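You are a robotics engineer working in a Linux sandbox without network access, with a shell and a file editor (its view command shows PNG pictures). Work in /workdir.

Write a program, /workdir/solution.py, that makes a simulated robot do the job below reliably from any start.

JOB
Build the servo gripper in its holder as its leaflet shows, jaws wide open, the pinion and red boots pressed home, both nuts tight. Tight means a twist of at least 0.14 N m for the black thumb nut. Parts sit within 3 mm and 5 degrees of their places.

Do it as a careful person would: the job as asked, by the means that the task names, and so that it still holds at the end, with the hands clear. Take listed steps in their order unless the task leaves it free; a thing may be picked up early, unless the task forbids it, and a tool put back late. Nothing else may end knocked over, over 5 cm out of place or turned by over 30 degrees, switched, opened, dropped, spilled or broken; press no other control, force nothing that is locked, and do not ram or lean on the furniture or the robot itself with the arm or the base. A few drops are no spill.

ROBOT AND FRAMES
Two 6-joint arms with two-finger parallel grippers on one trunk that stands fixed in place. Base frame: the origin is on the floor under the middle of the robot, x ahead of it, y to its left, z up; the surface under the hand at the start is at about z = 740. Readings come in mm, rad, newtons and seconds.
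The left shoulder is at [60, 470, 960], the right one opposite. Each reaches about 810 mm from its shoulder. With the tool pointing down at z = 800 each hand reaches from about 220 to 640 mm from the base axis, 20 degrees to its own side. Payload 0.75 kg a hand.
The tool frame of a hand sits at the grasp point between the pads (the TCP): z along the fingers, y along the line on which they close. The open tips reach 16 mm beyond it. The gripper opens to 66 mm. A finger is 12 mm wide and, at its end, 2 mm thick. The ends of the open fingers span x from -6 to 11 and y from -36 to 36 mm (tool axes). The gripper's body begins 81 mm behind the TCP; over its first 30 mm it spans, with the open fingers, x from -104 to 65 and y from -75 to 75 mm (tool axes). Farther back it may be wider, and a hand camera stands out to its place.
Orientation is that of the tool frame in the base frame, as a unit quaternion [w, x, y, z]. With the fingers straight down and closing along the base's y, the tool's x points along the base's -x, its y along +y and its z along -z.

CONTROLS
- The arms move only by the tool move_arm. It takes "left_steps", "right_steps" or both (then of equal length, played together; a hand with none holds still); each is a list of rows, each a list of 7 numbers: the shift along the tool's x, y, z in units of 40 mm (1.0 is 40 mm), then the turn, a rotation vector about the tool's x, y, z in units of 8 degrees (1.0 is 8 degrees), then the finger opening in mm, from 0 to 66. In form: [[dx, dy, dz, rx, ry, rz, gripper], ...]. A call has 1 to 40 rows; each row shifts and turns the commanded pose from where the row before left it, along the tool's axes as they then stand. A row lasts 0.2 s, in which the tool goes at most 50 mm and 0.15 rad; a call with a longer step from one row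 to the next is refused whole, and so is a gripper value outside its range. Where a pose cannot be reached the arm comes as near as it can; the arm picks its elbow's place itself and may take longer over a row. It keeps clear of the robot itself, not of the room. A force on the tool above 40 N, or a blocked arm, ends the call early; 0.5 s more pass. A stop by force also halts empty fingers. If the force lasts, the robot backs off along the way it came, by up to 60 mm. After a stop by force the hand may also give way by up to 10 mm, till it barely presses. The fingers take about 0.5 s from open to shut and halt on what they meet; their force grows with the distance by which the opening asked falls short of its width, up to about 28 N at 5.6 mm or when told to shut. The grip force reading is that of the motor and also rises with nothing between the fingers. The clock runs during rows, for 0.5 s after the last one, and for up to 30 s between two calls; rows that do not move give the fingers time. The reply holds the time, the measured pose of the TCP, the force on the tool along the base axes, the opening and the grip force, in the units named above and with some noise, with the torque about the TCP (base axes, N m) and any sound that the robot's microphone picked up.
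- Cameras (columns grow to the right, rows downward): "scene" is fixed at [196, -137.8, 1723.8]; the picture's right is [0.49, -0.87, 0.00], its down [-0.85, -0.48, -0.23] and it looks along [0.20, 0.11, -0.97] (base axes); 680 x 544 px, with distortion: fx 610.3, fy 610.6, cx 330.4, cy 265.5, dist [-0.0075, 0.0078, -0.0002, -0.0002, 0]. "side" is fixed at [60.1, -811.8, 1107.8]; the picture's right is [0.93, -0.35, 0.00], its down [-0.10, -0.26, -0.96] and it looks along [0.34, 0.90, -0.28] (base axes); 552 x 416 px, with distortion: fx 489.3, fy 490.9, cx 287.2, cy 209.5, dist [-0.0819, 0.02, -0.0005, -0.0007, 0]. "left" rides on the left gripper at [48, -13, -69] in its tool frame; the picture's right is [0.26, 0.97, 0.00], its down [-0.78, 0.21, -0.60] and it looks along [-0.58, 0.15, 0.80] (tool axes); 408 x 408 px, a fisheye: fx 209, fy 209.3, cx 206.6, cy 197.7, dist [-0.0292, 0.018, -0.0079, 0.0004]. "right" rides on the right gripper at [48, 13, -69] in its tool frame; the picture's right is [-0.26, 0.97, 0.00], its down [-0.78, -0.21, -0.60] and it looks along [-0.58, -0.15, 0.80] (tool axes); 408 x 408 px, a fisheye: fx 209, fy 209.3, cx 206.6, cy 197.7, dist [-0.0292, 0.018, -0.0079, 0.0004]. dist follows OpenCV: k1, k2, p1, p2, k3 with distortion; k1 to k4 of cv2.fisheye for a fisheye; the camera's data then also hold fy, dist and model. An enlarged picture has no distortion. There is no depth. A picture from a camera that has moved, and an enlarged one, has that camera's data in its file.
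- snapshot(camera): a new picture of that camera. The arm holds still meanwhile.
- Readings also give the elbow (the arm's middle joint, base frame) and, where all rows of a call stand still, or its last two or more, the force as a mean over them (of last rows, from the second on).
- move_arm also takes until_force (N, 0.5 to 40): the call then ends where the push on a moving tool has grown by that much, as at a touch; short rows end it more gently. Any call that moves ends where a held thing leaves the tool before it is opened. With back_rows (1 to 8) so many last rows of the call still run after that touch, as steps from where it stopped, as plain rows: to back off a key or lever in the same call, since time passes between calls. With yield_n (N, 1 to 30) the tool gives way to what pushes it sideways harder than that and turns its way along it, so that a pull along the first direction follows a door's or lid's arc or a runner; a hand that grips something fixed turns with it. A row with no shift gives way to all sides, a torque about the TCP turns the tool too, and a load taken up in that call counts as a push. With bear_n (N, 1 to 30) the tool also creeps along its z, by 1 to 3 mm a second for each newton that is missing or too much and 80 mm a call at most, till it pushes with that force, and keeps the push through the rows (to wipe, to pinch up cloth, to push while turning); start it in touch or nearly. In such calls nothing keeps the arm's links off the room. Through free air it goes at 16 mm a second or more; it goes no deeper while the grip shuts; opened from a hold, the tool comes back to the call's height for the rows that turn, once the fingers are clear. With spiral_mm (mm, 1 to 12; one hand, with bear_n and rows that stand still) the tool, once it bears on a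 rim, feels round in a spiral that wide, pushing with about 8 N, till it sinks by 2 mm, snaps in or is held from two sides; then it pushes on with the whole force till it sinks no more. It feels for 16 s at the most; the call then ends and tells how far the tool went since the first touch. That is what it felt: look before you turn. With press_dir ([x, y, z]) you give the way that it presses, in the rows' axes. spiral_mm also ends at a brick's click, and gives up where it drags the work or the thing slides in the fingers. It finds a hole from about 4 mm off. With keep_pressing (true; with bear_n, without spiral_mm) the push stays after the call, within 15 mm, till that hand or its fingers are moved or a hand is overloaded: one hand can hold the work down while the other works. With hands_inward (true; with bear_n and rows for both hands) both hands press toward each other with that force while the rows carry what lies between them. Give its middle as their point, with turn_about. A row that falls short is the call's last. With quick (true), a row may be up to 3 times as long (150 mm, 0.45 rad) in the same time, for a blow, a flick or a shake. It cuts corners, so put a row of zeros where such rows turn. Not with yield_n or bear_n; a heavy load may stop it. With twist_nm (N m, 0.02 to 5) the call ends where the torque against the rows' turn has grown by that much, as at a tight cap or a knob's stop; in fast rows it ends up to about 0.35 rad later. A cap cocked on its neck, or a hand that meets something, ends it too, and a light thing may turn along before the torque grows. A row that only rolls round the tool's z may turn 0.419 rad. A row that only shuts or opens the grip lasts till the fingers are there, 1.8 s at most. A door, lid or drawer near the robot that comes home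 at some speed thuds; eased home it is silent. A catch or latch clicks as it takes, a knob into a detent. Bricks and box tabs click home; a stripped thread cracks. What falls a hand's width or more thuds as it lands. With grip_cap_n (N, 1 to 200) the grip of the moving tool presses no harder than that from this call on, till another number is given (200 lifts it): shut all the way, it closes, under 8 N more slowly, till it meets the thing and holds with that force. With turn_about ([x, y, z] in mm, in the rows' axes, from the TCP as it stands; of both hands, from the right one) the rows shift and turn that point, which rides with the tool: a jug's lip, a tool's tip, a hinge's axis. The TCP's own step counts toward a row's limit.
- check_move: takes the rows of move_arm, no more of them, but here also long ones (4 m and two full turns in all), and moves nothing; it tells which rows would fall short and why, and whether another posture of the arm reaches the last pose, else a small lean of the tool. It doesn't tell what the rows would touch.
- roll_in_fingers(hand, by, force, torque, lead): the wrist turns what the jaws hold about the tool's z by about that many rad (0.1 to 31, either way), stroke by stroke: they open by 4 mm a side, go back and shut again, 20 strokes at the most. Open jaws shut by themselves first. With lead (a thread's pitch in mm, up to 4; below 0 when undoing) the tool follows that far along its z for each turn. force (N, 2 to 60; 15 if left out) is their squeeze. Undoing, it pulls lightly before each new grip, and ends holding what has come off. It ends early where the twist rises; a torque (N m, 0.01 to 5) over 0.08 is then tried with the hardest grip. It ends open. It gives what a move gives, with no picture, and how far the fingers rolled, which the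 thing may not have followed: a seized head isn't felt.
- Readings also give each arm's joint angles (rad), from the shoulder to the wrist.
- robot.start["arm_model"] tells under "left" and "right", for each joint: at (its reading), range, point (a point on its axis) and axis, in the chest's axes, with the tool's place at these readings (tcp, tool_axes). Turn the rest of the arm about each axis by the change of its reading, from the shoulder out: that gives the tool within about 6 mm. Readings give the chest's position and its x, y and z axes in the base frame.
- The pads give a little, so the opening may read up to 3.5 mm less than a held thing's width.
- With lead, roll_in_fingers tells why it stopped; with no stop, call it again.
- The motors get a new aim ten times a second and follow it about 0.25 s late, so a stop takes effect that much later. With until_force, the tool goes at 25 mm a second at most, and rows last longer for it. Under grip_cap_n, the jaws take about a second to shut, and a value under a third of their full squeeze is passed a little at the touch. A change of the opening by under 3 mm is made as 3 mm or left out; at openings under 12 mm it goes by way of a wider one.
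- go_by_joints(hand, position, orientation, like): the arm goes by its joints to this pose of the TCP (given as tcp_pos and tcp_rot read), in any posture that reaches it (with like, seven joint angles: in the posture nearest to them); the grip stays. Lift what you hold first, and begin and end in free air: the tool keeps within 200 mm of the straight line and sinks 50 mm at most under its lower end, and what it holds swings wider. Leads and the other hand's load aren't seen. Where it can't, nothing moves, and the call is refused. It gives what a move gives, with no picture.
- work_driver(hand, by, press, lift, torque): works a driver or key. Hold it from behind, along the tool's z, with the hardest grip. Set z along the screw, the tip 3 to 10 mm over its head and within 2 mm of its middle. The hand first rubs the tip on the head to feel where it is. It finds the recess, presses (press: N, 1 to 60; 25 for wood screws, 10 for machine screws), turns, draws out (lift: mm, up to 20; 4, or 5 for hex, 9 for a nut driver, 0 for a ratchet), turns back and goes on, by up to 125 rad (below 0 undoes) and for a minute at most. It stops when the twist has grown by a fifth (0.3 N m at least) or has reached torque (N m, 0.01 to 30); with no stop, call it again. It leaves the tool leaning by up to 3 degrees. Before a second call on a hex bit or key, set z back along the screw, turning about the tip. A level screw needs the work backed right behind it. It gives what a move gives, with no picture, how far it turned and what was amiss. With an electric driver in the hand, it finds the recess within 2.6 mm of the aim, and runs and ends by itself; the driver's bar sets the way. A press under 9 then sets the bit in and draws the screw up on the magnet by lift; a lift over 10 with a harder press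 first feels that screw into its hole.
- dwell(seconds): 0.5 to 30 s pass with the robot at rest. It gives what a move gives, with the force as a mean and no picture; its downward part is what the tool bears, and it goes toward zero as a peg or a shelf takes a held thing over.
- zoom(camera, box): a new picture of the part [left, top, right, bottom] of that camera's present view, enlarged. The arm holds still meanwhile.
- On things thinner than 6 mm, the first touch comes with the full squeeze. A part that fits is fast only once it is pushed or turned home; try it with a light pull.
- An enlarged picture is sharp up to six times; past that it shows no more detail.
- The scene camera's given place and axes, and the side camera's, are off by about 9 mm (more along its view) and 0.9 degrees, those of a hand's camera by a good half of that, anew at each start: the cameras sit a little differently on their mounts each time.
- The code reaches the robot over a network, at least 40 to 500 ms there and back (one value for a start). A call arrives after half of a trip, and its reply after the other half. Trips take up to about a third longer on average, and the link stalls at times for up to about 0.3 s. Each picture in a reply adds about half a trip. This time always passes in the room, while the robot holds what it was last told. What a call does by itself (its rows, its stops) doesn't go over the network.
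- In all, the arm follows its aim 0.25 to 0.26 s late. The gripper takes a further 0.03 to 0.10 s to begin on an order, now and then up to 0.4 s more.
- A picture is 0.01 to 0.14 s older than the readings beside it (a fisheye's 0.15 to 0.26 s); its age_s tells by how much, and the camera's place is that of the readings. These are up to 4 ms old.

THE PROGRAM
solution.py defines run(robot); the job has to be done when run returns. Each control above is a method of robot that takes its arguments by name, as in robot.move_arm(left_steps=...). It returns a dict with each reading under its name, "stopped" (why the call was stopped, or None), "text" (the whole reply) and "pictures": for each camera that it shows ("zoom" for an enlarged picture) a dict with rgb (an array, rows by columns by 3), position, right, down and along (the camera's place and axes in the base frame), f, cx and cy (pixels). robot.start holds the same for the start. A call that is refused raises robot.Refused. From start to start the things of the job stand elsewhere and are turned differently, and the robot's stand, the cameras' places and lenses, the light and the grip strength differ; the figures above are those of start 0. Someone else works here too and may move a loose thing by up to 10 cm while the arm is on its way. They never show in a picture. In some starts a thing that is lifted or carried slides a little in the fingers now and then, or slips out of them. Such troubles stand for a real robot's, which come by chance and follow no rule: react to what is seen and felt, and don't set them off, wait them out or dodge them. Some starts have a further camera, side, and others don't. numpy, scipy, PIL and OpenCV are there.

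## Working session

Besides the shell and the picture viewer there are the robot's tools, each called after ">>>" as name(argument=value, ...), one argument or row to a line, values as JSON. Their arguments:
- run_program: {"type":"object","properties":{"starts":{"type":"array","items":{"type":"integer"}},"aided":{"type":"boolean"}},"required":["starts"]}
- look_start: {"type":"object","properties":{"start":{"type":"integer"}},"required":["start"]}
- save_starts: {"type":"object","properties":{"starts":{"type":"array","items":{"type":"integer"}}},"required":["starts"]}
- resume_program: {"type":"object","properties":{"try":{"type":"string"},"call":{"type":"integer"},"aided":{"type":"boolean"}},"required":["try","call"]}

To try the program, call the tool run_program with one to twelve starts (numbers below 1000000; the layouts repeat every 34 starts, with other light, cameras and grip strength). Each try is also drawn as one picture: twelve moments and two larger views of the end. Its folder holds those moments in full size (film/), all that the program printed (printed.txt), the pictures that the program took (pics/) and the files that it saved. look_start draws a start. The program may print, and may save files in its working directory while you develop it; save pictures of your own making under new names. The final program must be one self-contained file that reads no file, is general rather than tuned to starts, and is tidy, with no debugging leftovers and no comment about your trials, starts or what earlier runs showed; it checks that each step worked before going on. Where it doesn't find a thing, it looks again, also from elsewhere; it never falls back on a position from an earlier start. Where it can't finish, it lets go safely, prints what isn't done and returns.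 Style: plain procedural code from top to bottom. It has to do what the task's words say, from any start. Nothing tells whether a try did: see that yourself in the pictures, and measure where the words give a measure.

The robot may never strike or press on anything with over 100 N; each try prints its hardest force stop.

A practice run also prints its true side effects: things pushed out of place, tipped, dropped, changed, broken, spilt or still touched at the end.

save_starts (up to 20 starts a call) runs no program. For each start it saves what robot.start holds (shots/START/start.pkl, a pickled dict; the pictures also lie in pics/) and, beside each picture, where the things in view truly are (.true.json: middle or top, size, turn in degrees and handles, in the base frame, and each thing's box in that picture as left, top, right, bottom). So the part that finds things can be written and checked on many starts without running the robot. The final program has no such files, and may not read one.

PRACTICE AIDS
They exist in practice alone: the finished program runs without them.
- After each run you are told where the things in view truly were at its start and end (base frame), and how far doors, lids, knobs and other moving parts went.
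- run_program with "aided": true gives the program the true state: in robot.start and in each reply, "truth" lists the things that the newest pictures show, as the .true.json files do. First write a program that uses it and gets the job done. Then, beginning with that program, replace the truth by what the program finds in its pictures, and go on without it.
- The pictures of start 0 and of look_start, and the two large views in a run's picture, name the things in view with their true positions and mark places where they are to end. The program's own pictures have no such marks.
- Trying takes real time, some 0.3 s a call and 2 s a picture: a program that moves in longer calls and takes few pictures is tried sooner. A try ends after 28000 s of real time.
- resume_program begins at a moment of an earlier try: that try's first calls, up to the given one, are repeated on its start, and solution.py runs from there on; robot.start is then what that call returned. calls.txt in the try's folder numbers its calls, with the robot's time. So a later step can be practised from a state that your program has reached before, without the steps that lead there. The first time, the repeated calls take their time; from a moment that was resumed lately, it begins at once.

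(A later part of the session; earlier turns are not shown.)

```bash
cd /workdir && cat src/d_vision.py src/e_arm.py
```

```text
# ---------------------------------------------------------------------------
# Finding a known shape in a picture. A body is a pair (shape, pose).
# ---------------------------------------------------------------------------

def make_view(picture):
    """An enlarged picture with its lens and its colour gradients."""
    rgb = cv2.GaussianBlur(np.asarray(picture["rgb"], np.float32), (0, 0), 0.8)
    red, green, blue = np.moveaxis(rgb, 2, 0)
    tones = np.dstack([(red + green + blue) / 3, (red - green) * 0.9, (red + green - 2 * blue) * 0.5])
    level = cv2.GaussianBlur(tones[..., 0], (0, 0), 7)[..., None] + 25
    gradients = np.dstack([cv2.Sobel(tones, cv2.CV_32F, 1, 0), cv2.Sobel(tones, cv2.CV_32F, 0, 1)]) / (8 * level)
    grain = float(np.median(np.linalg.norm(gradients[::3, ::3], axis=2)))
    return {"rgb": rgb, "gradients": gradients, "faint": 0.003 + 1.5 * grain,
            "f": picture["f"], "centre": np.array([picture["cx"], picture["cy"]]),
            "size": np.array(rgb.shape[1::-1])}


def project(view, points):
    """Pixels of points that are given in the camera's frame."""
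    return points[..., :2] / np.maximum(points[..., 2:], 1e-3) * view["f"] + view["centre"]


def sample(image, pixels):
    pixels = np.asarray(pixels, np.float32)
    flat = pixels.reshape(-1, 2)
    padded = np.vstack([flat, np.zeros((-len(flat) % 256 + 256, 2), np.float32)]).reshape(-1, 256, 2)
    values = cv2.remap(image, padded, None, cv2.INTER_LINEAR, borderMode=cv2.BORDER_REPLICATE)
    return values.reshape(-1, *image.shape[2:])[:len(flat)].reshape(*pixels.shape[:-1], *image.shape[2:])


def in_picture(view, points, margin=3):
    pixels = project(view, points)
    return (points[:, 2] > 10) & np.all((pixels > margin) & (pixels < view["size"] - 1 - margin), axis=1)


def blocked(bodies, points, grow=-0.2):
    """Whether the bodies stand between the camera and each point (all in the camera's frame)."""
    result = np.zeros(len(points), bool)
    for shape, pose in bodies:
        planes, starts = shape["solids"]
        normals = planes[:, :3] @ pose[:3, :3].T
        at_camera = planes[:, 3] - normals @ pose[:3, 3] - grow
        rate = points @ normals.T
        rate[np.abs(rate) < 1e-9] = 1e-9
        crossing = -at_camera / rate
        enter = np.maximum.reduceat(np.where(rate < 0, crossing, 0), starts, axis=1)
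        leave = np.minimum.reduceat(np.where(rate > 0, crossing, 1), starts, axis=1)
        result |= np.any(np.maximum(enter, 0) < np.minimum(leave, 1), axis=1)
    return result


def seen_edges(view, bodies, screens=(), most=600):
    """Edge samples of the bodies that nothing hides, in the camera's frame."""
    edges = []
    for shape, pose in bodies:
        eye = inverse(pose)[:3, 3]
        own = [shape["edges"]]
        for x, y, radius, z0, z1 in shape["rounds"]:
            away = np.hypot(eye[0] - x, eye[1] - y)
            if away > 1.2 * radius:
                for side in (-1, 1):
                    a = np.arctan2(eye[1] - y, eye[0] - x) + side * np.arccos(radius / away)
                    foot = [x + radius * np.cos(a), y + radius * np.sin(a)]
                    own.append(segment([*foot, z0], [*foot, z1]))
        own = np.vstack(own)
        edges.append(np.hstack([apply(pose, own[:, :3]), own[:, 3:] @ pose[:3, :3].T]))
    edges = np.vstack(edges)
    edges = edges[in_picture(view, edges[:, :3])]
    edges = edges[np.linalg.norm(np.cross(unit(edges[:, :3]), edges[:, 3:]), axis=1) > 0.25]
    edges = edges[::1 + len(edges) // (3 * most)]
    edges = edges[~blocked(bodies, edges[:, :3])]
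    edges = edges[~blocked(screens, edges[:, :3], grow=0.6)]
    return edges[::1 + len(edges) // (2 * most)]


def edge_pixels(view, edges):
    """Where the edge samples lie in the picture, and their normals there."""
    pixels = project(view, edges[:, :3])
    along = unit(project(view, edges[:, :3] + 0.1 * edges[:, 3:]) - pixels)
    return pixels, along[:, ::-1] * [1, -1]


def edge_strength(view, pixels, normals):
    """Change of colour across the normals, and the part of it that runs the wrong way."""
    gradient = np.concatenate([sample(view["gradients"][..., :3], pixels),
                               sample(view["gradients"][..., 3:], pixels)], axis=-1)
    nx, ny = normals[..., :1], normals[..., 1:]
    across = np.linalg.norm(gradient[..., :3] * nx + gradient[..., 3:] * ny, axis=-1)
    along = np.linalg.norm(gradient[..., :3] * ny - gradient[..., 3:] * nx, axis=-1)
    return across, along


def match_edges(view, pixels, normals, reach):
    """For each sample the offset to the likeliest edge along its normal, and its merit."""
    offsets = np.arange(-24, 25) * max(0.5, reach / 20)
    offsets = offsets[np.abs(offsets) <= reach + 1]
    across, along = edge_strength(view, pixels[:, None] + offsets[:, None] * normals[:, None], normals[:, None])
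    clear = np.maximum(across - 1.3 * along, 0)
    merit = clear ** 2 / (clear ** 2 + view["faint"] ** 2) * (0.75 + 0.25 * clear / (clear + 8 * view["faint"]))
    merit[:, 1:-1] *= (across[:, 1:-1] >= across[:, :-2]) & (across[:, 1:-1] >= across[:, 2:])
    merit[:, [0, -1]] = 0
    best = np.clip(np.argmax(merit * np.exp(-(offsets / reach) ** 2), axis=1), 1, len(offsets) - 2)
    rows = np.arange(len(pixels))
    before, at, after = (across[rows, best + k] for k in (-1, 0, 1))
    fine = np.clip((before - after) / (2 * np.minimum(before - 2 * at + after, -1e-9)), -0.5, 0.5)
    return offsets[best] + fine * (offsets[1] - offsets[0]), merit[rows, best]


def pixel_slopes(view, points, normals, pivot):
    """How far samples move along their normals for small shifts and turns about the pivot."""
    depth = points[:, 2:]
    pull = np.hstack([normals, -np.sum(normals * points[:, :2], axis=1, keepdims=True) / depth]) * view["f"] / depth
    return np.hstack([pull @ pivot[:3, :3], np.cross(points - pivot[:3, 3], pull) @ pivot[:3, :3]])


def fit_edges(view, bodies, pivot, doubt, screens=(), start=None, reaches=(9, 6, 4, 3, 2, 2)):
    """Move the bodies as one, about the pivot, till their edges lie on the picture's.

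    All poses are in the camera's frame. doubt is the covariance of the given place, along the
    pivot's axes. Gives the motion, the share of edges found, and the information that they hold.
    """
    motion, trust = np.eye(4) if start is None else start, np.linalg.inv(doubt)
    result = {"motion": motion, "six": np.zeros(6), "found": 0.0, "count": 0, "information": np.zeros((6, 6))}
    for reach in reaches:
        edges = seen_edges(view, [(shape, motion @ pose) for shape, pose in bodies], screens)
        if len(edges) < 12:
            return dict(result, found=0.0)
        pixels, normals = edge_pixels(view, edges)
        offset, merit = match_edges(view, pixels, normals, reach)
        slopes = pixel_slopes(view, edges[:, :3], normals, motion @ pivot)
        so_far = to_six(inverse(pivot) @ motion @ pivot)
        worth = min(1.0, 40 / len(edges)) / max(0.5, reach / 5) ** 2
        step = np.zeros(6)
        for width in (1.2, 0.8, 0.6, 0.5):
            left_over = (offset - slopes @ step) / max(width * reach, 1.2)
            weight = worth * merit * np.maximum(1 - left_over ** 2, 0) ** 2
            information = slopes.T @ (slopes * weight[:, None])
            step = np.linalg.solve(information + trust, slopes.T @ (weight * offset) - trust @ so_far)
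        motion = motion @ pivot @ from_six(step) @ inverse(pivot)
        near = np.exp(-((offset - slopes @ step) / 1.3) ** 2)
        result = {"motion": motion, "six": to_six(inverse(pivot) @ motion @ pivot),
                  "found": float(np.mean(merit * near)), "count": len(edges), "information": information}
    return result


def direction_maps(view, coarse):
    """For eight edge directions, how well an edge near each pixel agrees (every coarse-th pixel)."""
    if ("maps", coarse) not in view:
        gx, gy = view["gradients"][..., :3], view["gradients"][..., 3:]
        xx, xy, yy = (gx * gx).sum(2), (gx * gy).sum(2), (gy * gy).sum(2)
        maps = []
        for a in np.arange(8) * np.pi / 8:
            across = xx * np.cos(a) ** 2 + xy * np.sin(2 * a) + yy * np.sin(a) ** 2
            clear = np.maximum(across - 4 * (xx + yy - across), 0).astype(np.float32)
            merit = cv2.dilate(clear / (clear + (2 * view["faint"]) ** 2), np.ones((coarse | 1, coarse | 1)))
            maps.append(cv2.GaussianBlur(merit, (0, 0), 0.6 * coarse)[::coarse, ::coarse])
        view["maps", coarse] = np.array(maps, np.float32)
    return view["maps", coarse]


def best_shift(view, pixels, normals, radius, coarse=3):
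    """The shift in the picture, within the radius, that puts the most samples on edges."""
    span = int(radius / coarse) + 1
    maps = np.pad(direction_maps(view, coarse), ((0, 0), (span, span + 1), (span, span + 1)))
    bins = np.round(np.arctan2(normals[:, 1], normals[:, 0]) * 8 / np.pi).astype(int) % 8
    score = np.zeros((2 * span + 1, 2 * span + 1), np.float32)
    for (column, row), which in zip(np.round(pixels / coarse).astype(int), bins):
        score += maps[which, row:row + 2 * span + 1, column:column + 2 * span + 1]
    steps = np.arange(-span, span + 1)
    score *= (1 - 0.12 * (steps[:, None] ** 2 + steps ** 2) / span ** 2) / len(pixels)
    row, column = np.unravel_index(np.argmax(score), score.shape)
    return np.array([steps[column], steps[row]]) * coarse, float(score[row, column])


def locate(view, bodies, pivot, doubt, screens=(), starts=None, radius=0.0, keep=3):
    """Like fit_edges, from several starting motions, each first slid by up to radius mm."""
    trials = []
    for start in starts or [np.eye(4)]:
        edges = seen_edges(view, [(shape, start @ pose) for shape, pose in bodies], screens, most=150)
        if len(edges) < 12:
            continue
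        middle = np.median(edges[:, :3], axis=0)
        moved, score = best_shift(view, *edge_pixels(view, edges), radius * view["f"] / middle[2])
        target = unit(middle + [*(moved * middle[2] / view["f"]), 0]) * np.linalg.norm(middle)
        trials.append((score, shift(target - middle) @ start))
    trials.sort(key=lambda trial: -trial[0])
    fits = [fit_edges(view, bodies, pivot, doubt, screens, start) for _, start in trials[:keep]]
    fits.append(fit_edges(view, bodies, pivot, doubt, screens, (starts or [None])[0]))
    return max(fits, key=lambda fit: fit["found"] * min(1.0, fit["count"] / 40))


# ---------------------------------------------------------------------------
# The arm's kinematics. Six joint angles, from the shoulder to the wrist.
# ---------------------------------------------------------------------------

HANDS = ("left", "right")
UPPER_ARM, FOREARM, HAND_LENGTH, ELBOW_BEND = 305.9, 300.0, 199.7, 0.196


def about_z(angle):
    c, s = np.cos(angle), np.sin(angle)
    return np.array([[c, -s, 0], [s, c, 0], [0, 0, 1]])


def about_y(angle):
    c, s = np.cos(angle), np.sin(angle)
    return np.array([[c, 0, s], [0, 1, 0], [-s, 0, c]])


def arm_frames(arm, joints):
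    """The tool's pose, and the axis of each joint with a point on it."""
    way, shoulder = arm["way"], arm["shoulder"]
    base = about_z(way * joints[0])
    elbow = shoulder + (base @ about_y(joints[1] + ELBOW_BEND))[:, 2] * UPPER_ARM
    fore = base @ about_y(joints[1] + joints[2])
    wrist = elbow + fore[:, 2] * FOREARM
    rolled = fore @ about_z(way * joints[3])
    pose = np.eye(4)
    pose[:3, :3] = rolled @ about_y(joints[4]) @ about_z(way * joints[5])
    pose[:3, 3] = wrist + pose[:3, 2] * HAND_LENGTH
    axes = np.array([way * UP, base[:, 1], base[:, 1], way * fore[:, 2], rolled[:, 1], way * pose[:3, 2]])
    return pose, axes, np.array([shoulder, shoulder, elbow, wrist, wrist, wrist])


def tool_pose(arm, joints):
    return arm_frames(arm, joints)[0]


def jacobian(arm, joints):
    """Shift (mm) and turn (rad) of the tool, along the base axes, for each joint."""
    pose, axes, points = arm_frames(arm, joints)
    return np.vstack([np.cross(axes, pose[:3, 3] - points).T, axes.T])


def wrist_of(arm, pose):
    """Where the wrist is for a pose of the tool, or for an array of them, from the shoulder."""
    return pose[..., :3, 3] - pose[..., :3, 2] * HAND_LENGTH - arm["shoulder"]


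def joints_for(arm, pose):
    """The elbow-up posture for a pose, or for an array of them; out of reach, the arm is stretched."""
    x, y, z = np.moveaxis(wrist_of(arm, pose), -1, 0)
    reach = np.clip(np.sqrt(x * x + y * y + z * z), 60, UPPER_ARM + FOREARM - 0.5)
    heading, slope = np.arctan2(y, x), np.arctan2(np.hypot(x, y), z)
    upper = slope - np.arccos((UPPER_ARM ** 2 + reach ** 2 - FOREARM ** 2) / (2 * UPPER_ARM * reach))
    fore = slope + np.arccos((FOREARM ** 2 + reach ** 2 - UPPER_ARM ** 2) / (2 * FOREARM * reach))
    first, second, third = (np.moveaxis(pose[..., row, :3], -1, 0) for row in range(3))
    ahead = np.cos(heading) * first + np.sin(heading) * second
    across = np.cos(heading) * second - np.sin(heading) * first
    over, along = np.cos(fore) * ahead - np.sin(fore) * third, np.sin(fore) * ahead + np.cos(fore) * third
    way = arm["way"]
    return np.stack([way * heading, upper - ELBOW_BEND, fore - upper + ELBOW_BEND,
                     way * np.arctan2(across[2], over[2]), np.arccos(np.clip(along[2], -1, 1)),
                     way * np.arctan2(along[1], -along[0])], axis=-1)
```

```bash
cd /workdir && cat src/f_calibration.py src/g_motion.py
```

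```text
# ---------------------------------------------------------------------------
# Where everything truly is. One estimate holds the holder's place, each camera's
# mounting and each arm's errors; pictures of known shapes refine it.
# ---------------------------------------------------------------------------

UNKNOWNS = {"holder": slice(0, 4), "scene": slice(4, 10),
            "left": slice(10, 16), "left joints": slice(16, 22), "left play": slice(22, 28), "left base": slice(28, 31),
            "right": slice(31, 37), "right joints": slice(37, 43), "right play": slice(43, 49), "right base": slice(49, 52)}
JOINT_OFFSETS = np.array([1.6, 0.6, 0.8, 5.0, 2.5, 5.0]) * DEG
JOINT_PLAY = np.array([0.001, 0.0015, 0.002, 0.004, 0.004, 0.004])
ARM_PLAY = spread(0.3, 0.1)
TABLE_HEIGHT = 740.0


def camera_pose(picture):
    pose = shift(picture["position"])
    left, _, right = np.linalg.svd(np.column_stack([picture["right"], picture["down"], picture["along"]]))
    pose[:3, :3] = left @ right
    return pose


def read_pose(reply, hand):
    w, *vector = unit(reply[hand + "_tcp_rot"])
    return shift(reply[hand + "_tcp_pos"]) @ turn(unit(vector) * 2 * np.arctan2(np.linalg.norm(vector), w))


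def start_work(robot):
    """Everything that the program keeps track of."""
    start = robot.start
    chest = np.array(start["chest position"])
    lenses = {name: {"pose": camera_pose(picture), "f": picture["f"], "fisheye": name in HANDS,
                     "centre": np.array([picture["cx"], picture["cy"]]), "size": picture["rgb"].shape[1::-1]}
              for name, picture in start["pictures"].items()}
    work = {"robot": robot, "lenses": lenses, "parts": [], "arms": {}, "touched": False, "fixtures": [], "heard": "",
            "estimate": np.zeros(52)}
    work["estimate"][2] = TABLE_HEIGHT
    for hand, way in zip(HANDS, SIDES):
        model = start["arm_model"][hand]
        arm = {"hand": hand, "way": way, "shoulder": chest + model["point"][1], "base": np.zeros(3),
               "limits": np.delete(model["range"], 2, axis=0), "grip": start[hand + "_opening"],
               "mount": inverse(read_pose(start, hand)) @ lenses[hand]["pose"], "slack": np.zeros(6),
               "holds": None, "bound": False, "calibrated": False, "looseness": 2.0, "looked from": np.zeros(6), "joints": np.zeros(6)}
        work["arms"][hand] = arm
        take_readings(arm, start)
        arm["slack"] = np.zeros(6)
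    of_arm = [*np.diag(spread([4, 4, 9], 0.45)), *JOINT_OFFSETS ** 2, *JOINT_PLAY ** 2, 25, 25, 2]
    work["doubt"] = np.diag([900, 900, 4, 0.1, *np.diag(spread([6, 6, 14], 0.7)), *of_arm, *of_arm])
    return work


def take_readings(arm, reply):
    """The pose reading is finer than the joint readings, except for its turn."""
    hand = arm["hand"]
    joints = np.delete(reply[hand + "_joint angles"], 2)
    error = to_six(read_pose(reply, hand) @ inverse(tool_pose(arm, joints)))
    error[:3] = reply[hand + "_tcp_pos"] + arm["base"] - tool_pose(arm, joints)[:3, 3]
    scale = np.array([1, 1, 1, 80, 80, 80]) / 0.06
    slopes = jacobian(arm, joints) * scale[:, None]
    joints = joints + np.linalg.solve(slopes.T @ slopes + np.eye(6) / 0.0006 ** 2, slopes.T @ (error * scale))
    arm["slack"], arm["joints"] = arm["slack"] + arm["joints"] - joints, joints
    arm["opening"] = reply[hand + "_opening"]
    arm["force"], arm["torque"] = np.array(reply[hand + "_wrist_force"]), np.array(reply[hand + "_torque"])


def known(work, name, estimate=None):
    return (work["estimate"] if estimate is None else estimate)[UNKNOWNS[name]]


def holder_pose(work, estimate=None):
    x, y, z, yaw = known(work, "holder", estimate)
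    return shift(x, y, z) @ turn_z(yaw)


def table_height(work):
    return known(work, "holder")[2]


def joint_errors(work, arm, estimate=None):
    return known(work, arm["hand"] + " joints", estimate) + known(work, arm["hand"] + " play", estimate)


def true_joints(work, arm):
    return arm["joints"] + joint_errors(work, arm)


def loosen(work, arm, joints):
    """What was learnt about the play in an arm's joints fades as they move to these angles."""
    kept, play = np.exp(-np.linalg.norm(joints - arm["looked from"]) / 0.4), UNKNOWNS[arm["hand"] + " play"]
    work["estimate"][play] *= kept
    work["doubt"][play] *= kept
    work["doubt"][:, play] *= kept
    work["doubt"][play, play] += (1 - kept ** 2) * np.diag(JOINT_PLAY * arm["looseness"]) ** 2
    arm["looked from"] = joints


def true_tool(work, arm):
    return tool_pose(arm, true_joints(work, arm))


def true_mount(work, arm, estimate=None):
    return arm["mount"] @ from_six(known(work, arm["hand"], estimate))


def true_camera(work, view, estimate=None):
    """The true pose of the camera that took a view."""
    name = view["camera"]
    if name not in HANDS:
        return view["pose"] @ from_six(known(work, name, estimate))
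    arm = work["arms"][name]
    tool = tool_pose(arm, view["joints"] + joint_errors(work, arm, estimate))
    return shift(known(work, name + " base", estimate) - arm["base"]) @ tool @ true_mount(work, arm, estimate)


def take_view(work, camera, points=None, margin=8.0):
    """An enlarged picture that holds the given points of the room, or all that the camera sees."""
    lens, arm = work["lenses"][camera], work["arms"].get(camera)
    view = {"camera": camera, "pose": lens["pose"], "joints": arm["joints"] if arm else None}
    border = 60 if arm else 0
    low, high = np.array([border, border]), np.array(lens["size"]) - border
    if points is not None:
        points = apply(inverse(true_camera(work, view)), points)
        sideways = np.linalg.norm(points[:, :2], axis=1, keepdims=True) + 1e-9
        angle = np.arctan2(sideways, points[:, 2:])
        pixels = points[:, :2] / sideways * lens["f"] * (angle if arm else np.tan(np.minimum(angle, 1.4)))
        pixels = np.clip(pixels + lens["centre"], low, high)
        half = np.maximum(np.ptp(pixels, axis=0) / 2 + margin * lens["f"] / np.linalg.norm(points, axis=1).mean(), 34)
        middle = np.clip((pixels.min(axis=0) + pixels.max(axis=0)) / 2, low + 34, high - 34)
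        low, high = np.maximum(middle - half, low), np.minimum(middle + half, high)
    picture = work["robot"].zoom(camera=camera, box=[int(v) for v in (*low, *high)])["pictures"]["zoom"]
    view.update(make_view(picture), pose=camera_pose(picture))
    if arm:
        loosen(work, arm, arm["joints"])
    return view


def placed(pose, bodies):
    return [(shape, pose @ own) for shape, own in bodies]


def refine(work, view, bodies, pose_for, play, screens=(), least=0.4):
    """Fit bodies whose pose before the camera follows from the estimate, and learn from the fit."""
    estimate, doubt = work["estimate"], work["doubt"]
    pose = pose_for(estimate)
    back = inverse(pose)
    slopes = np.column_stack([to_six(back @ pose_for(estimate + step)) / 1e-4 for step in np.eye(len(estimate)) * 1e-4])
    expected = slopes @ doubt @ slopes.T + play
    radius = 2.5 * np.sqrt(np.trace(expected[:3, :3]))
    count = int(np.clip(4 * radius, 6, 90))
    guesses = np.random.default_rng(0).multivariate_normal(np.zeros(6), 2 * (expected + expected.T) / 2, count)
    starts = [np.eye(4)] + [pose @ from_six(guess) @ back for guess in guesses]
    fit = locate(view, placed(pose, bodies), pose, expected, screens, starts, 1.4 * radius, keep=1 + count // 12)
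    fit["surprise"], fit["seen"] = fit["six"] @ np.linalg.solve(expected, fit["six"]), fit["motion"] @ pose
    fit["good"] = fit["found"] > least and fit["count"] > 25 and fit["surprise"] < 45
    note("refine", view["camera"], "found %.2f n %d surprise %.1f" % (fit["found"], fit["count"], fit["surprise"]), six(from_six(fit["six"])))  #D
    sketch(view, "refine", placed(fit["motion"] @ pose, bodies), screens)  #D
    if fit["good"]:
        gain, information = doubt @ slopes.T, fit["information"]
        work["estimate"] = estimate + gain @ np.linalg.solve(expected, fit["six"])
        doubt = doubt - gain @ information @ np.linalg.solve(np.eye(6) + expected @ information, gain.T)
        work["doubt"] = (doubt + doubt.T) / 2
        for hand, arm in work["arms"].items():
            base = known(work, hand + " base").copy()
            arm.update(shoulder=arm["shoulder"] + base - arm["base"], base=base)
    return fit


def hand_screens(work, view, load=True):
    """The fingers, and what they hold, in the frame of their own camera."""
    arm = work["arms"].get(view["camera"])
    if arm is None:
        return []
    tool = inverse(true_mount(work, arm))
    screens = finger_bodies(tool, arm["opening"])
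    if load and arm["holds"]:
        screens.append((SHAPES[arm["holds"]["kind"]], tool @ arm["in hand"]))
    return screens


def look_at_fingers(work, arm):
    """Learn how the hand's camera sits, from the open fingers."""
    bodies = finger_bodies(np.eye(4), arm["opening"])
    tips = [[x, side * 45, z] for side in SIDES for x, z in ((12, 16), (-8, -8))]
    view = take_view(work, arm["hand"], apply(true_tool(work, arm), tips), margin=10)
    return refine(work, view, bodies, lambda estimate: inverse(true_mount(work, arm, estimate)),
                  spread(0.4, 0.3))["good"]


def built_bodies(work, but=None):
    """The holder, the housing and the parts that are built in, in the housing's frame."""
    return [(SHAPES["holder"], np.eye(4)), (SHAPES["housing"], np.eye(4))] + [
        (SHAPES[part["kind"]], part["seat"]) for part in work["parts"] if part["state"] == "built" and part is not but]


def loose_bodies(work, but=None):
    return [(SHAPES[part["kind"]], part["pose"]) for part in work["parts"]
            if part["state"] == "loose" and part["pose"] is not None and part is not but]


def housing_touched(work):
    """The housing may have slid in its holder."""
    work["touched"] = True
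    work["doubt"][UNKNOWNS["holder"], UNKNOWNS["holder"]] += np.diag([0.8, 0.8, 0.0, 0.8 * DEG]) ** 2


def look_at_housing(work, camera):
    """Refine the estimate by a picture of the housing and of what is rigid with it."""
    rigid = ["housing", "plate", "cover"] + ([] if work["touched"] else ["holder"])
    is_rigid = [any(shape is SHAPES[kind] for kind in rigid) for shape, _ in built_bodies(work)]
    bodies = list(itertools.compress(built_bodies(work), is_rigid))
    others = list(itertools.compress(built_bodies(work), np.logical_not(is_rigid)))
    unsure = np.diag(work["doubt"])[UNKNOWNS[camera + " joints"]].max() > (1.8 * DEG) ** 2 if camera in HANDS else True
    corners = np.vstack([apply(holder_pose(work) @ pose, shape["corners"]) for shape, pose in bodies])
    view = take_view(work, camera, corners, 25 if unsure else 6)
    screens = placed(inverse(true_camera(work, view)), placed(holder_pose(work), others) + loose_bodies(work))
    return refine(work, view, bodies,
                  lambda estimate: inverse(true_camera(work, view, estimate)) @ holder_pose(work, estimate),
                  ARM_PLAY, screens + hand_screens(work, view))


# ---------------------------------------------------------------------------
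# Moving. A joint stands still until its command leads it by the friction band,
# so each command is sent that far ahead, in the direction that the joint goes.
# ---------------------------------------------------------------------------

FRICTION_BAND = np.array([0.002, 0.0165, 0.006, 0.003, 0.004, 0.003])
RESTING_LEAD = FRICTION_BAND * [1, 0.7, 1, 1, 1, 1]
STIFFNESS = np.array([75, 245, 225, 60, 70, 10]) * 1000.0
LANDING_SCATTER = np.array([0.0008, 0.001, 0.004, 0.002, 0.0015, 0.002])
SAFE_REACH = 592.0
WIDE_OPEN = 66.0
ROW_UNITS = np.array([40, 40, 40, 8 * DEG, 8 * DEG, 8 * DEG])


class Slipped(Exception):
    """The part has left the fingers."""


def point_slopes(arm, joints, point):
    """The Jacobian for a point that rides with the tool."""
    slopes = jacobian(arm, joints)
    slopes[:3] += np.cross(slopes[3:].T, tool_pose(arm, joints)[:3, :3] @ point).T
    return slopes


def pressing_lead(arm, newtons, point=TIP):
    """How far each command has to lead its joint for the point to press straight down."""
    return -newtons * point_slopes(arm, arm["joints"], point)[2] / STIFFNESS


def send(work, arm, commands, grip, **options):
    """Play joint commands, one to a row. Gives why it stopped, or None.

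    Rows are relative, so the arm's slack (how far its command leads it) is kept count of.
    Unless the hand is bound by what it touches, the slack lies within the friction band.
    """
    before = arm["joints"]
    poses = [tool_pose(arm, joints) for joints in [before + arm["slack"], *commands]]
    rows = []
    for start, end, opening in zip(poses, poses[1:], np.broadcast_to(grip, len(commands))):
        step = to_six(inverse(start) @ end)
        count = int(max(np.linalg.norm(step[:3]) / 48, np.linalg.norm(step[3:]) / 0.14)) + 1
        stages = [between(start, end, share) for share in np.linspace(0, 1, count + 1)]
        rows += [[*map(float, to_six(inverse(a) @ b) / ROW_UNITS), float(np.clip(opening, 0, WIDE_OPEN))]
                 for a, b in zip(stages, stages[1:])]
    for first in range(0, len(rows), 40):
        reply = work["robot"].move_arm(**{arm["hand"] + "_steps": rows[first:first + 40]}, **options)
        for each in work["arms"].values():
            take_readings(each, reply)
        work["heard"] += reply.get("heard") or ""
        if reply["stopped"]:
            break
    arm["grip"], arm["slack"] = rows[-1][6], commands[-1] - arm["joints"]
    if reply["stopped"]:
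        arm["slack"] = pressing_lead(arm, max(arm["force"][2], 0))
    if arm["force"][2] < 9 and not arm["bound"]:
        arm["slack"] = np.clip(arm["slack"], -FRICTION_BAND, FRICTION_BAND)
    if arm["holds"] and arm["grip"] == 0 and (arm["opening"] < arm["width"] / 2 or "left the tool" in (reply["stopped"] or "")):
        raise Slipped
    return reply["stopped"]


def leads_for(arm, path):
    """For each step of a path in joint angles, the lead that overcomes the friction."""
    lead, leads = np.clip(arm["slack"], -RESTING_LEAD, RESTING_LEAD), []
    for row in range(1, len(path)):
        ahead = path[min(row + 1, len(path) - 1)] - path[row - 1]
        lead = np.where(np.abs(ahead) > 0.0003, np.sign(ahead) * FRICTION_BAND, lead)
        leads.append(lead)
    return np.array(leads)


def follow(work, arm, path, grip=None, **options):
    """Go through true joint angles, one to a row."""
    path = np.vstack([arm["joints"], np.array(path) - joint_errors(work, arm)])
    leads = leads_for(arm, path)
    stopped = send(work, arm, path[1:] + leads, arm["grip"] if grip is None else grip, **options)
    if not stopped and arm["force"][2] < 6.5 and not arm["bound"]:
        trust = np.clip(np.abs(arm["joints"] - path[0]) / 0.012, 0, 0.6) + 0.4 * (np.abs(path[-1] - path[0]).max() > 0.25)
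        arm["slack"] += trust * (leads[-1] - arm["slack"])
    return stopped


def paced(arm, joints_at, pace, least=1):
    """Joint angles along a way that runs from 0 to 1, at no more than pace mm a row, eased at both ends."""
    shares = np.linspace(0, 1, 25)
    joints = np.unwrap([joints_at(share) for share in shares], axis=0)
    poses = [tool_pose(arm, q) for q in joints]
    steps = np.array([to_six(inverse(a) @ b) for a, b in zip(poses, poses[1:])])
    effort = np.max([np.linalg.norm(steps[:, :3], axis=1) / pace,
                     np.linalg.norm(steps[:, 3:], axis=1) / min(0.115, pace / 150),
                     np.abs(np.diff(joints, axis=0)).max(axis=1) / 0.2], axis=0)
    effort = np.concatenate([[0], np.cumsum(effort + 1e-9)])
    speeds = np.ones(max(least, int(np.ceil(effort[-1] + (1 if effort[-1] > 3 else 0)))))
    speeds[[0, -1]] = 0.5 if effort[-1] > 3 else 1
    along = np.interp(np.cumsum(speeds) / speeds.sum() * effort[-1], effort, shares)
    return np.column_stack([np.interp(along, shares, column) for column in joints.T])


def within_reach(arm, pose, reach=SAFE_REACH):
    """The pose, drawn level toward the shoulder as far as the reach needs."""
    wrist = wrist_of(arm, pose)
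    excess = np.hypot(*wrist[:2]) - np.sqrt(max(reach ** 2 - wrist[2] ** 2, 1))
    return shift(-max(excess, 0) * unit(wrist * [1, 1, 0])) @ pose


def reachable_joints(arm, pose):
    return joints_for(arm, within_reach(arm, pose, UPPER_ARM + FOREARM - 3))


def straight(arm, start, end, pace):
    return paced(arm, lambda share: reachable_joints(arm, between(start, end, share)), pace)


def glide(work, arm, pose, pace=12.0, **options):
    """Straight to a true pose of the tool."""
    return follow(work, arm, straight(arm, true_tool(work, arm), pose, pace), **options)


def miss(work, arm, pose, point=None):
    """How far the point (by default between the fingertips) and the tool's turn are from the pose."""
    tool, point = true_tool(work, arm), TIP if point is None else point
    return apply(pose, point) - apply(tool, point), to_six(pose @ inverse(tool))[3:]


def sparing_step(arm, slopes, wanted):
    """The joint step for a small motion. Each joint that moves lands a little off, so those that can be spared stay put."""
    choices = []
    for moving in itertools.product((0, 1), repeat=6):
        free = slopes * moving
        step = np.linalg.solve(free.T @ free + 900 * np.eye(6), free.T @ wanted)
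        scatter = LANDING_SCATTER * np.where(step * arm["slack"] > 0, 1.0, 1.5) * np.linalg.norm(free, axis=0)
        choices.append((np.sum((slopes @ step - wanted) ** 2) + np.sum(scatter ** 2), step))
    return min(choices, key=lambda choice: choice[0])[1]


def nudge(work, arm, pose, point=TIP, pace=5.0, grip=None):
    """A short move."""
    joints, scale = true_joints(work, arm), 1 / np.array([0.4, 0.4, 1.0, 0.7 * DEG, 0.7 * DEG, 0.4 * DEG])
    offset, angle = miss(work, arm, pose, point)
    step = sparing_step(arm, point_slopes(arm, joints, point) * scale[:, None], np.concatenate([offset, angle]) * scale)
    if np.abs(step).max() > 0.06:
        return glide(work, arm, pose, pace, grip=grip)
    count = int(np.linalg.norm(offset) / pace) + 1
    return follow(work, arm, [joints + step * (row + 1) / count for row in range(count)], grip)


def take_aim(work, arm, pose, point, mm, radius):
    """Hover where a stroke of the shoulder alone leads to the pose, true to so many mm within the radius of the point."""
    scale = np.array([1 / mm, 1 / mm, 0, 0.25 / mm / DEG, 0.25 / mm / DEG, radius / mm])
    for attempt in range(12):
        joints = true_joints(work, arm)
        slopes, wanted = point_slopes(arm, joints, point), np.concatenate(miss(work, arm, pose, point))
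        swing = slopes[:, 1] / slopes[2, 1]
        left_over = (wanted - swing * wanted[2]) * scale
        note(" aim", (wanted - swing * wanted[2])[:2].round(2), (wanted[3:] / DEG).round(1), "h %.1f" % -wanted[2])  #D
        if np.linalg.norm(left_over) < 1.2 + 0.12 * attempt and 1 < -wanted[2] < 8:
            return
        step = sparing_step(arm, (slopes - np.outer(swing, slopes[2])) * scale[:, None], left_over)
        height = slopes[2] @ step - wanted[2]
        if not 2 < height < 7:
            step[1] = (4 - height) / slopes[2, 1]
        follow(work, arm, [joints + step])


def swing_by(work, arm, height, point):
    """Up or down by the shoulder alone, which keeps the tool on one arc."""
    joints, count = true_joints(work, arm), int(abs(height) / 3) + 1
    step = np.eye(6)[1] * height / point_slopes(arm, joints, point)[2, 1]
    return follow(work, arm, [joints + step * (row + 1) / count for row in range(count)])


def rub(work, arm, pose, point, radius, newtons=3.0):
    """Bear down lightly and circle in on the pose. The shoulder only presses; the other joints steer."""
    joints, steers = true_joints(work, arm), np.array([1, 0, 1, 1, 1, 1])
    scale = np.array([1, 1, 3, 30, 30, 10 + radius])
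    slopes = point_slopes(arm, joints, point) * steers * scale[:, None]
    offset, angle = miss(work, arm, pose, point)
    path = [arm["joints"]]
    for row in range(24):
        circling = 2.2 * (1 - row / 23) * np.array([np.cos(1.1 * row), np.sin(1.1 * row)])
        wanted = np.array([*(offset[:2] + circling), 0, 0, 0, angle[2]]) * scale
        path.append(arm["joints"] + np.linalg.solve(slopes.T @ slopes + 300 * np.eye(6), slopes.T @ wanted))
    leads = np.where(steers, leads_for(arm, np.array(path)), FRICTION_BAND) + pressing_lead(arm, newtons, point)
    return send(work, arm, path[1:] + leads, arm["grip"])


def sink(work, arm, pose, heights, point=TIP, grip=None):
    """Down to heights over a pose, stage by stage. Tells whether each stage was reached."""
    for height in heights:
        stopped = nudge(work, arm, lifted(pose, height), point, grip=grip)
        offset, angle = miss(work, arm, lifted(pose, height), point)
        note("sink", height, offset.round(1), (angle / DEG).round(1), arm["force"].round())  #D
        if stopped or arm["force"][2] > 9:
            return False
    return offset[2] > -2


def set_grip(work, arm, opening, rows=1, **options):
    send(work, arm, [arm["joints"] + arm["slack"]] * rows, opening, **options)
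    return arm["opening"]


def press_down(work, arm, newtons, point):
    """Press straight down where the hand is."""
    arm["bound"] = True
    lead = pressing_lead(arm, newtons, point)
    start, end = arm["joints"] + arm["slack"], arm["joints"] + lead + np.sign(lead) * FRICTION_BAND * [0, 1, 0, 0, 0, 0]
    return send(work, arm, [(start + end) / 2, end, end], arm["grip"])


def ease_off(work, arm):
    """Take back whatever push the hand has, without moving it."""
    send(work, arm, [arm["joints"] + arm["slack"] * share for share in (0.5, 0)], arm["grip"])


def lowest_point(arm, pose):
    points = [HAND_POINTS, finger_points(arm["opening"])[::7]]
    if arm["holds"]:
        points.append(apply(arm["in hand"], SHAPES[arm["holds"]["kind"]]["corners"]))
    return (np.vstack(points) @ pose[2, :3]).min() + pose[2, 3]


def travel_height(work):
    tops = [apply(pose, shape["corners"])[:, 2].max() for shape, pose in built_bodies(work)]
    return table_height(work) + max(tops) + 18


def at_travel_height(work, arm, pose):
    return within_reach(arm, lifted(pose, max(0.0, travel_height(work) - lowest_point(arm, pose))))


def rise(work, arm):
    """Straight up till hand and load clear everything on the table."""
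    for _ in range(3):
        start = true_tool(work, arm)
        if lowest_point(arm, start) > travel_height(work) - 7:
            break
        glide(work, arm, at_travel_height(work, arm, start), 18.0)


def travel(work, arm, pose, grip=None):
    """Up, over by the joints, and down to the pose."""
    rise(work, arm)
    first, last = at_travel_height(work, arm, true_tool(work, arm)), at_travel_height(work, arm, pose)
    begin, end = reachable_joints(arm, first), reachable_joints(arm, last)
    loosen(work, arm, end)
    begin[5] += 2 * np.pi * np.round((true_joints(work, arm)[5] - begin[5]) / (2 * np.pi))

    def over(share):
        joints = begin + share * (end - begin)
        raised_joints = reachable_joints(arm, at_travel_height(work, arm, tool_pose(arm, joints)))
        return joints + wrap(raised_joints - joints)

    legs = [paced(arm, over, 38.0)]
    if np.linalg.norm(last[:3, 3] - pose[:3, 3]) > 1:
        legs.append(straight(arm, last, pose, 18.0))
    stopped = follow(work, arm, np.vstack([*legs, legs[-1][-1]]), grip)
    if stopped or np.linalg.norm(miss(work, arm, pose)[0]) > 12:  #D
        note("TRAVEL SHORT", stopped, miss(work, arm, pose))  #D
    return stopped


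def tool_along(heading, lean, flipped=False):
    """The tool pointing down, leaning toward the heading; flipped, its camera is on the upper side."""
    return turn_z(heading) @ turn_y(np.pi - lean) @ turn_z(np.pi * flipped)


def park(work, arm):
    """Out of the way of the other arm and of the scene camera."""
    place = arm["shoulder"] + [235, 0, 70]
    pose = shift(place) @ tool_along(0, 0)
    if np.linalg.norm(true_tool(work, arm)[:3, 3] - place) > 40:
        travel(work, arm, pose, None if arm["holds"] else WIDE_OPEN)


def make_room(work, arm):
    for other in work["arms"].values():
        if other is not arm:
            park(work, other)
```

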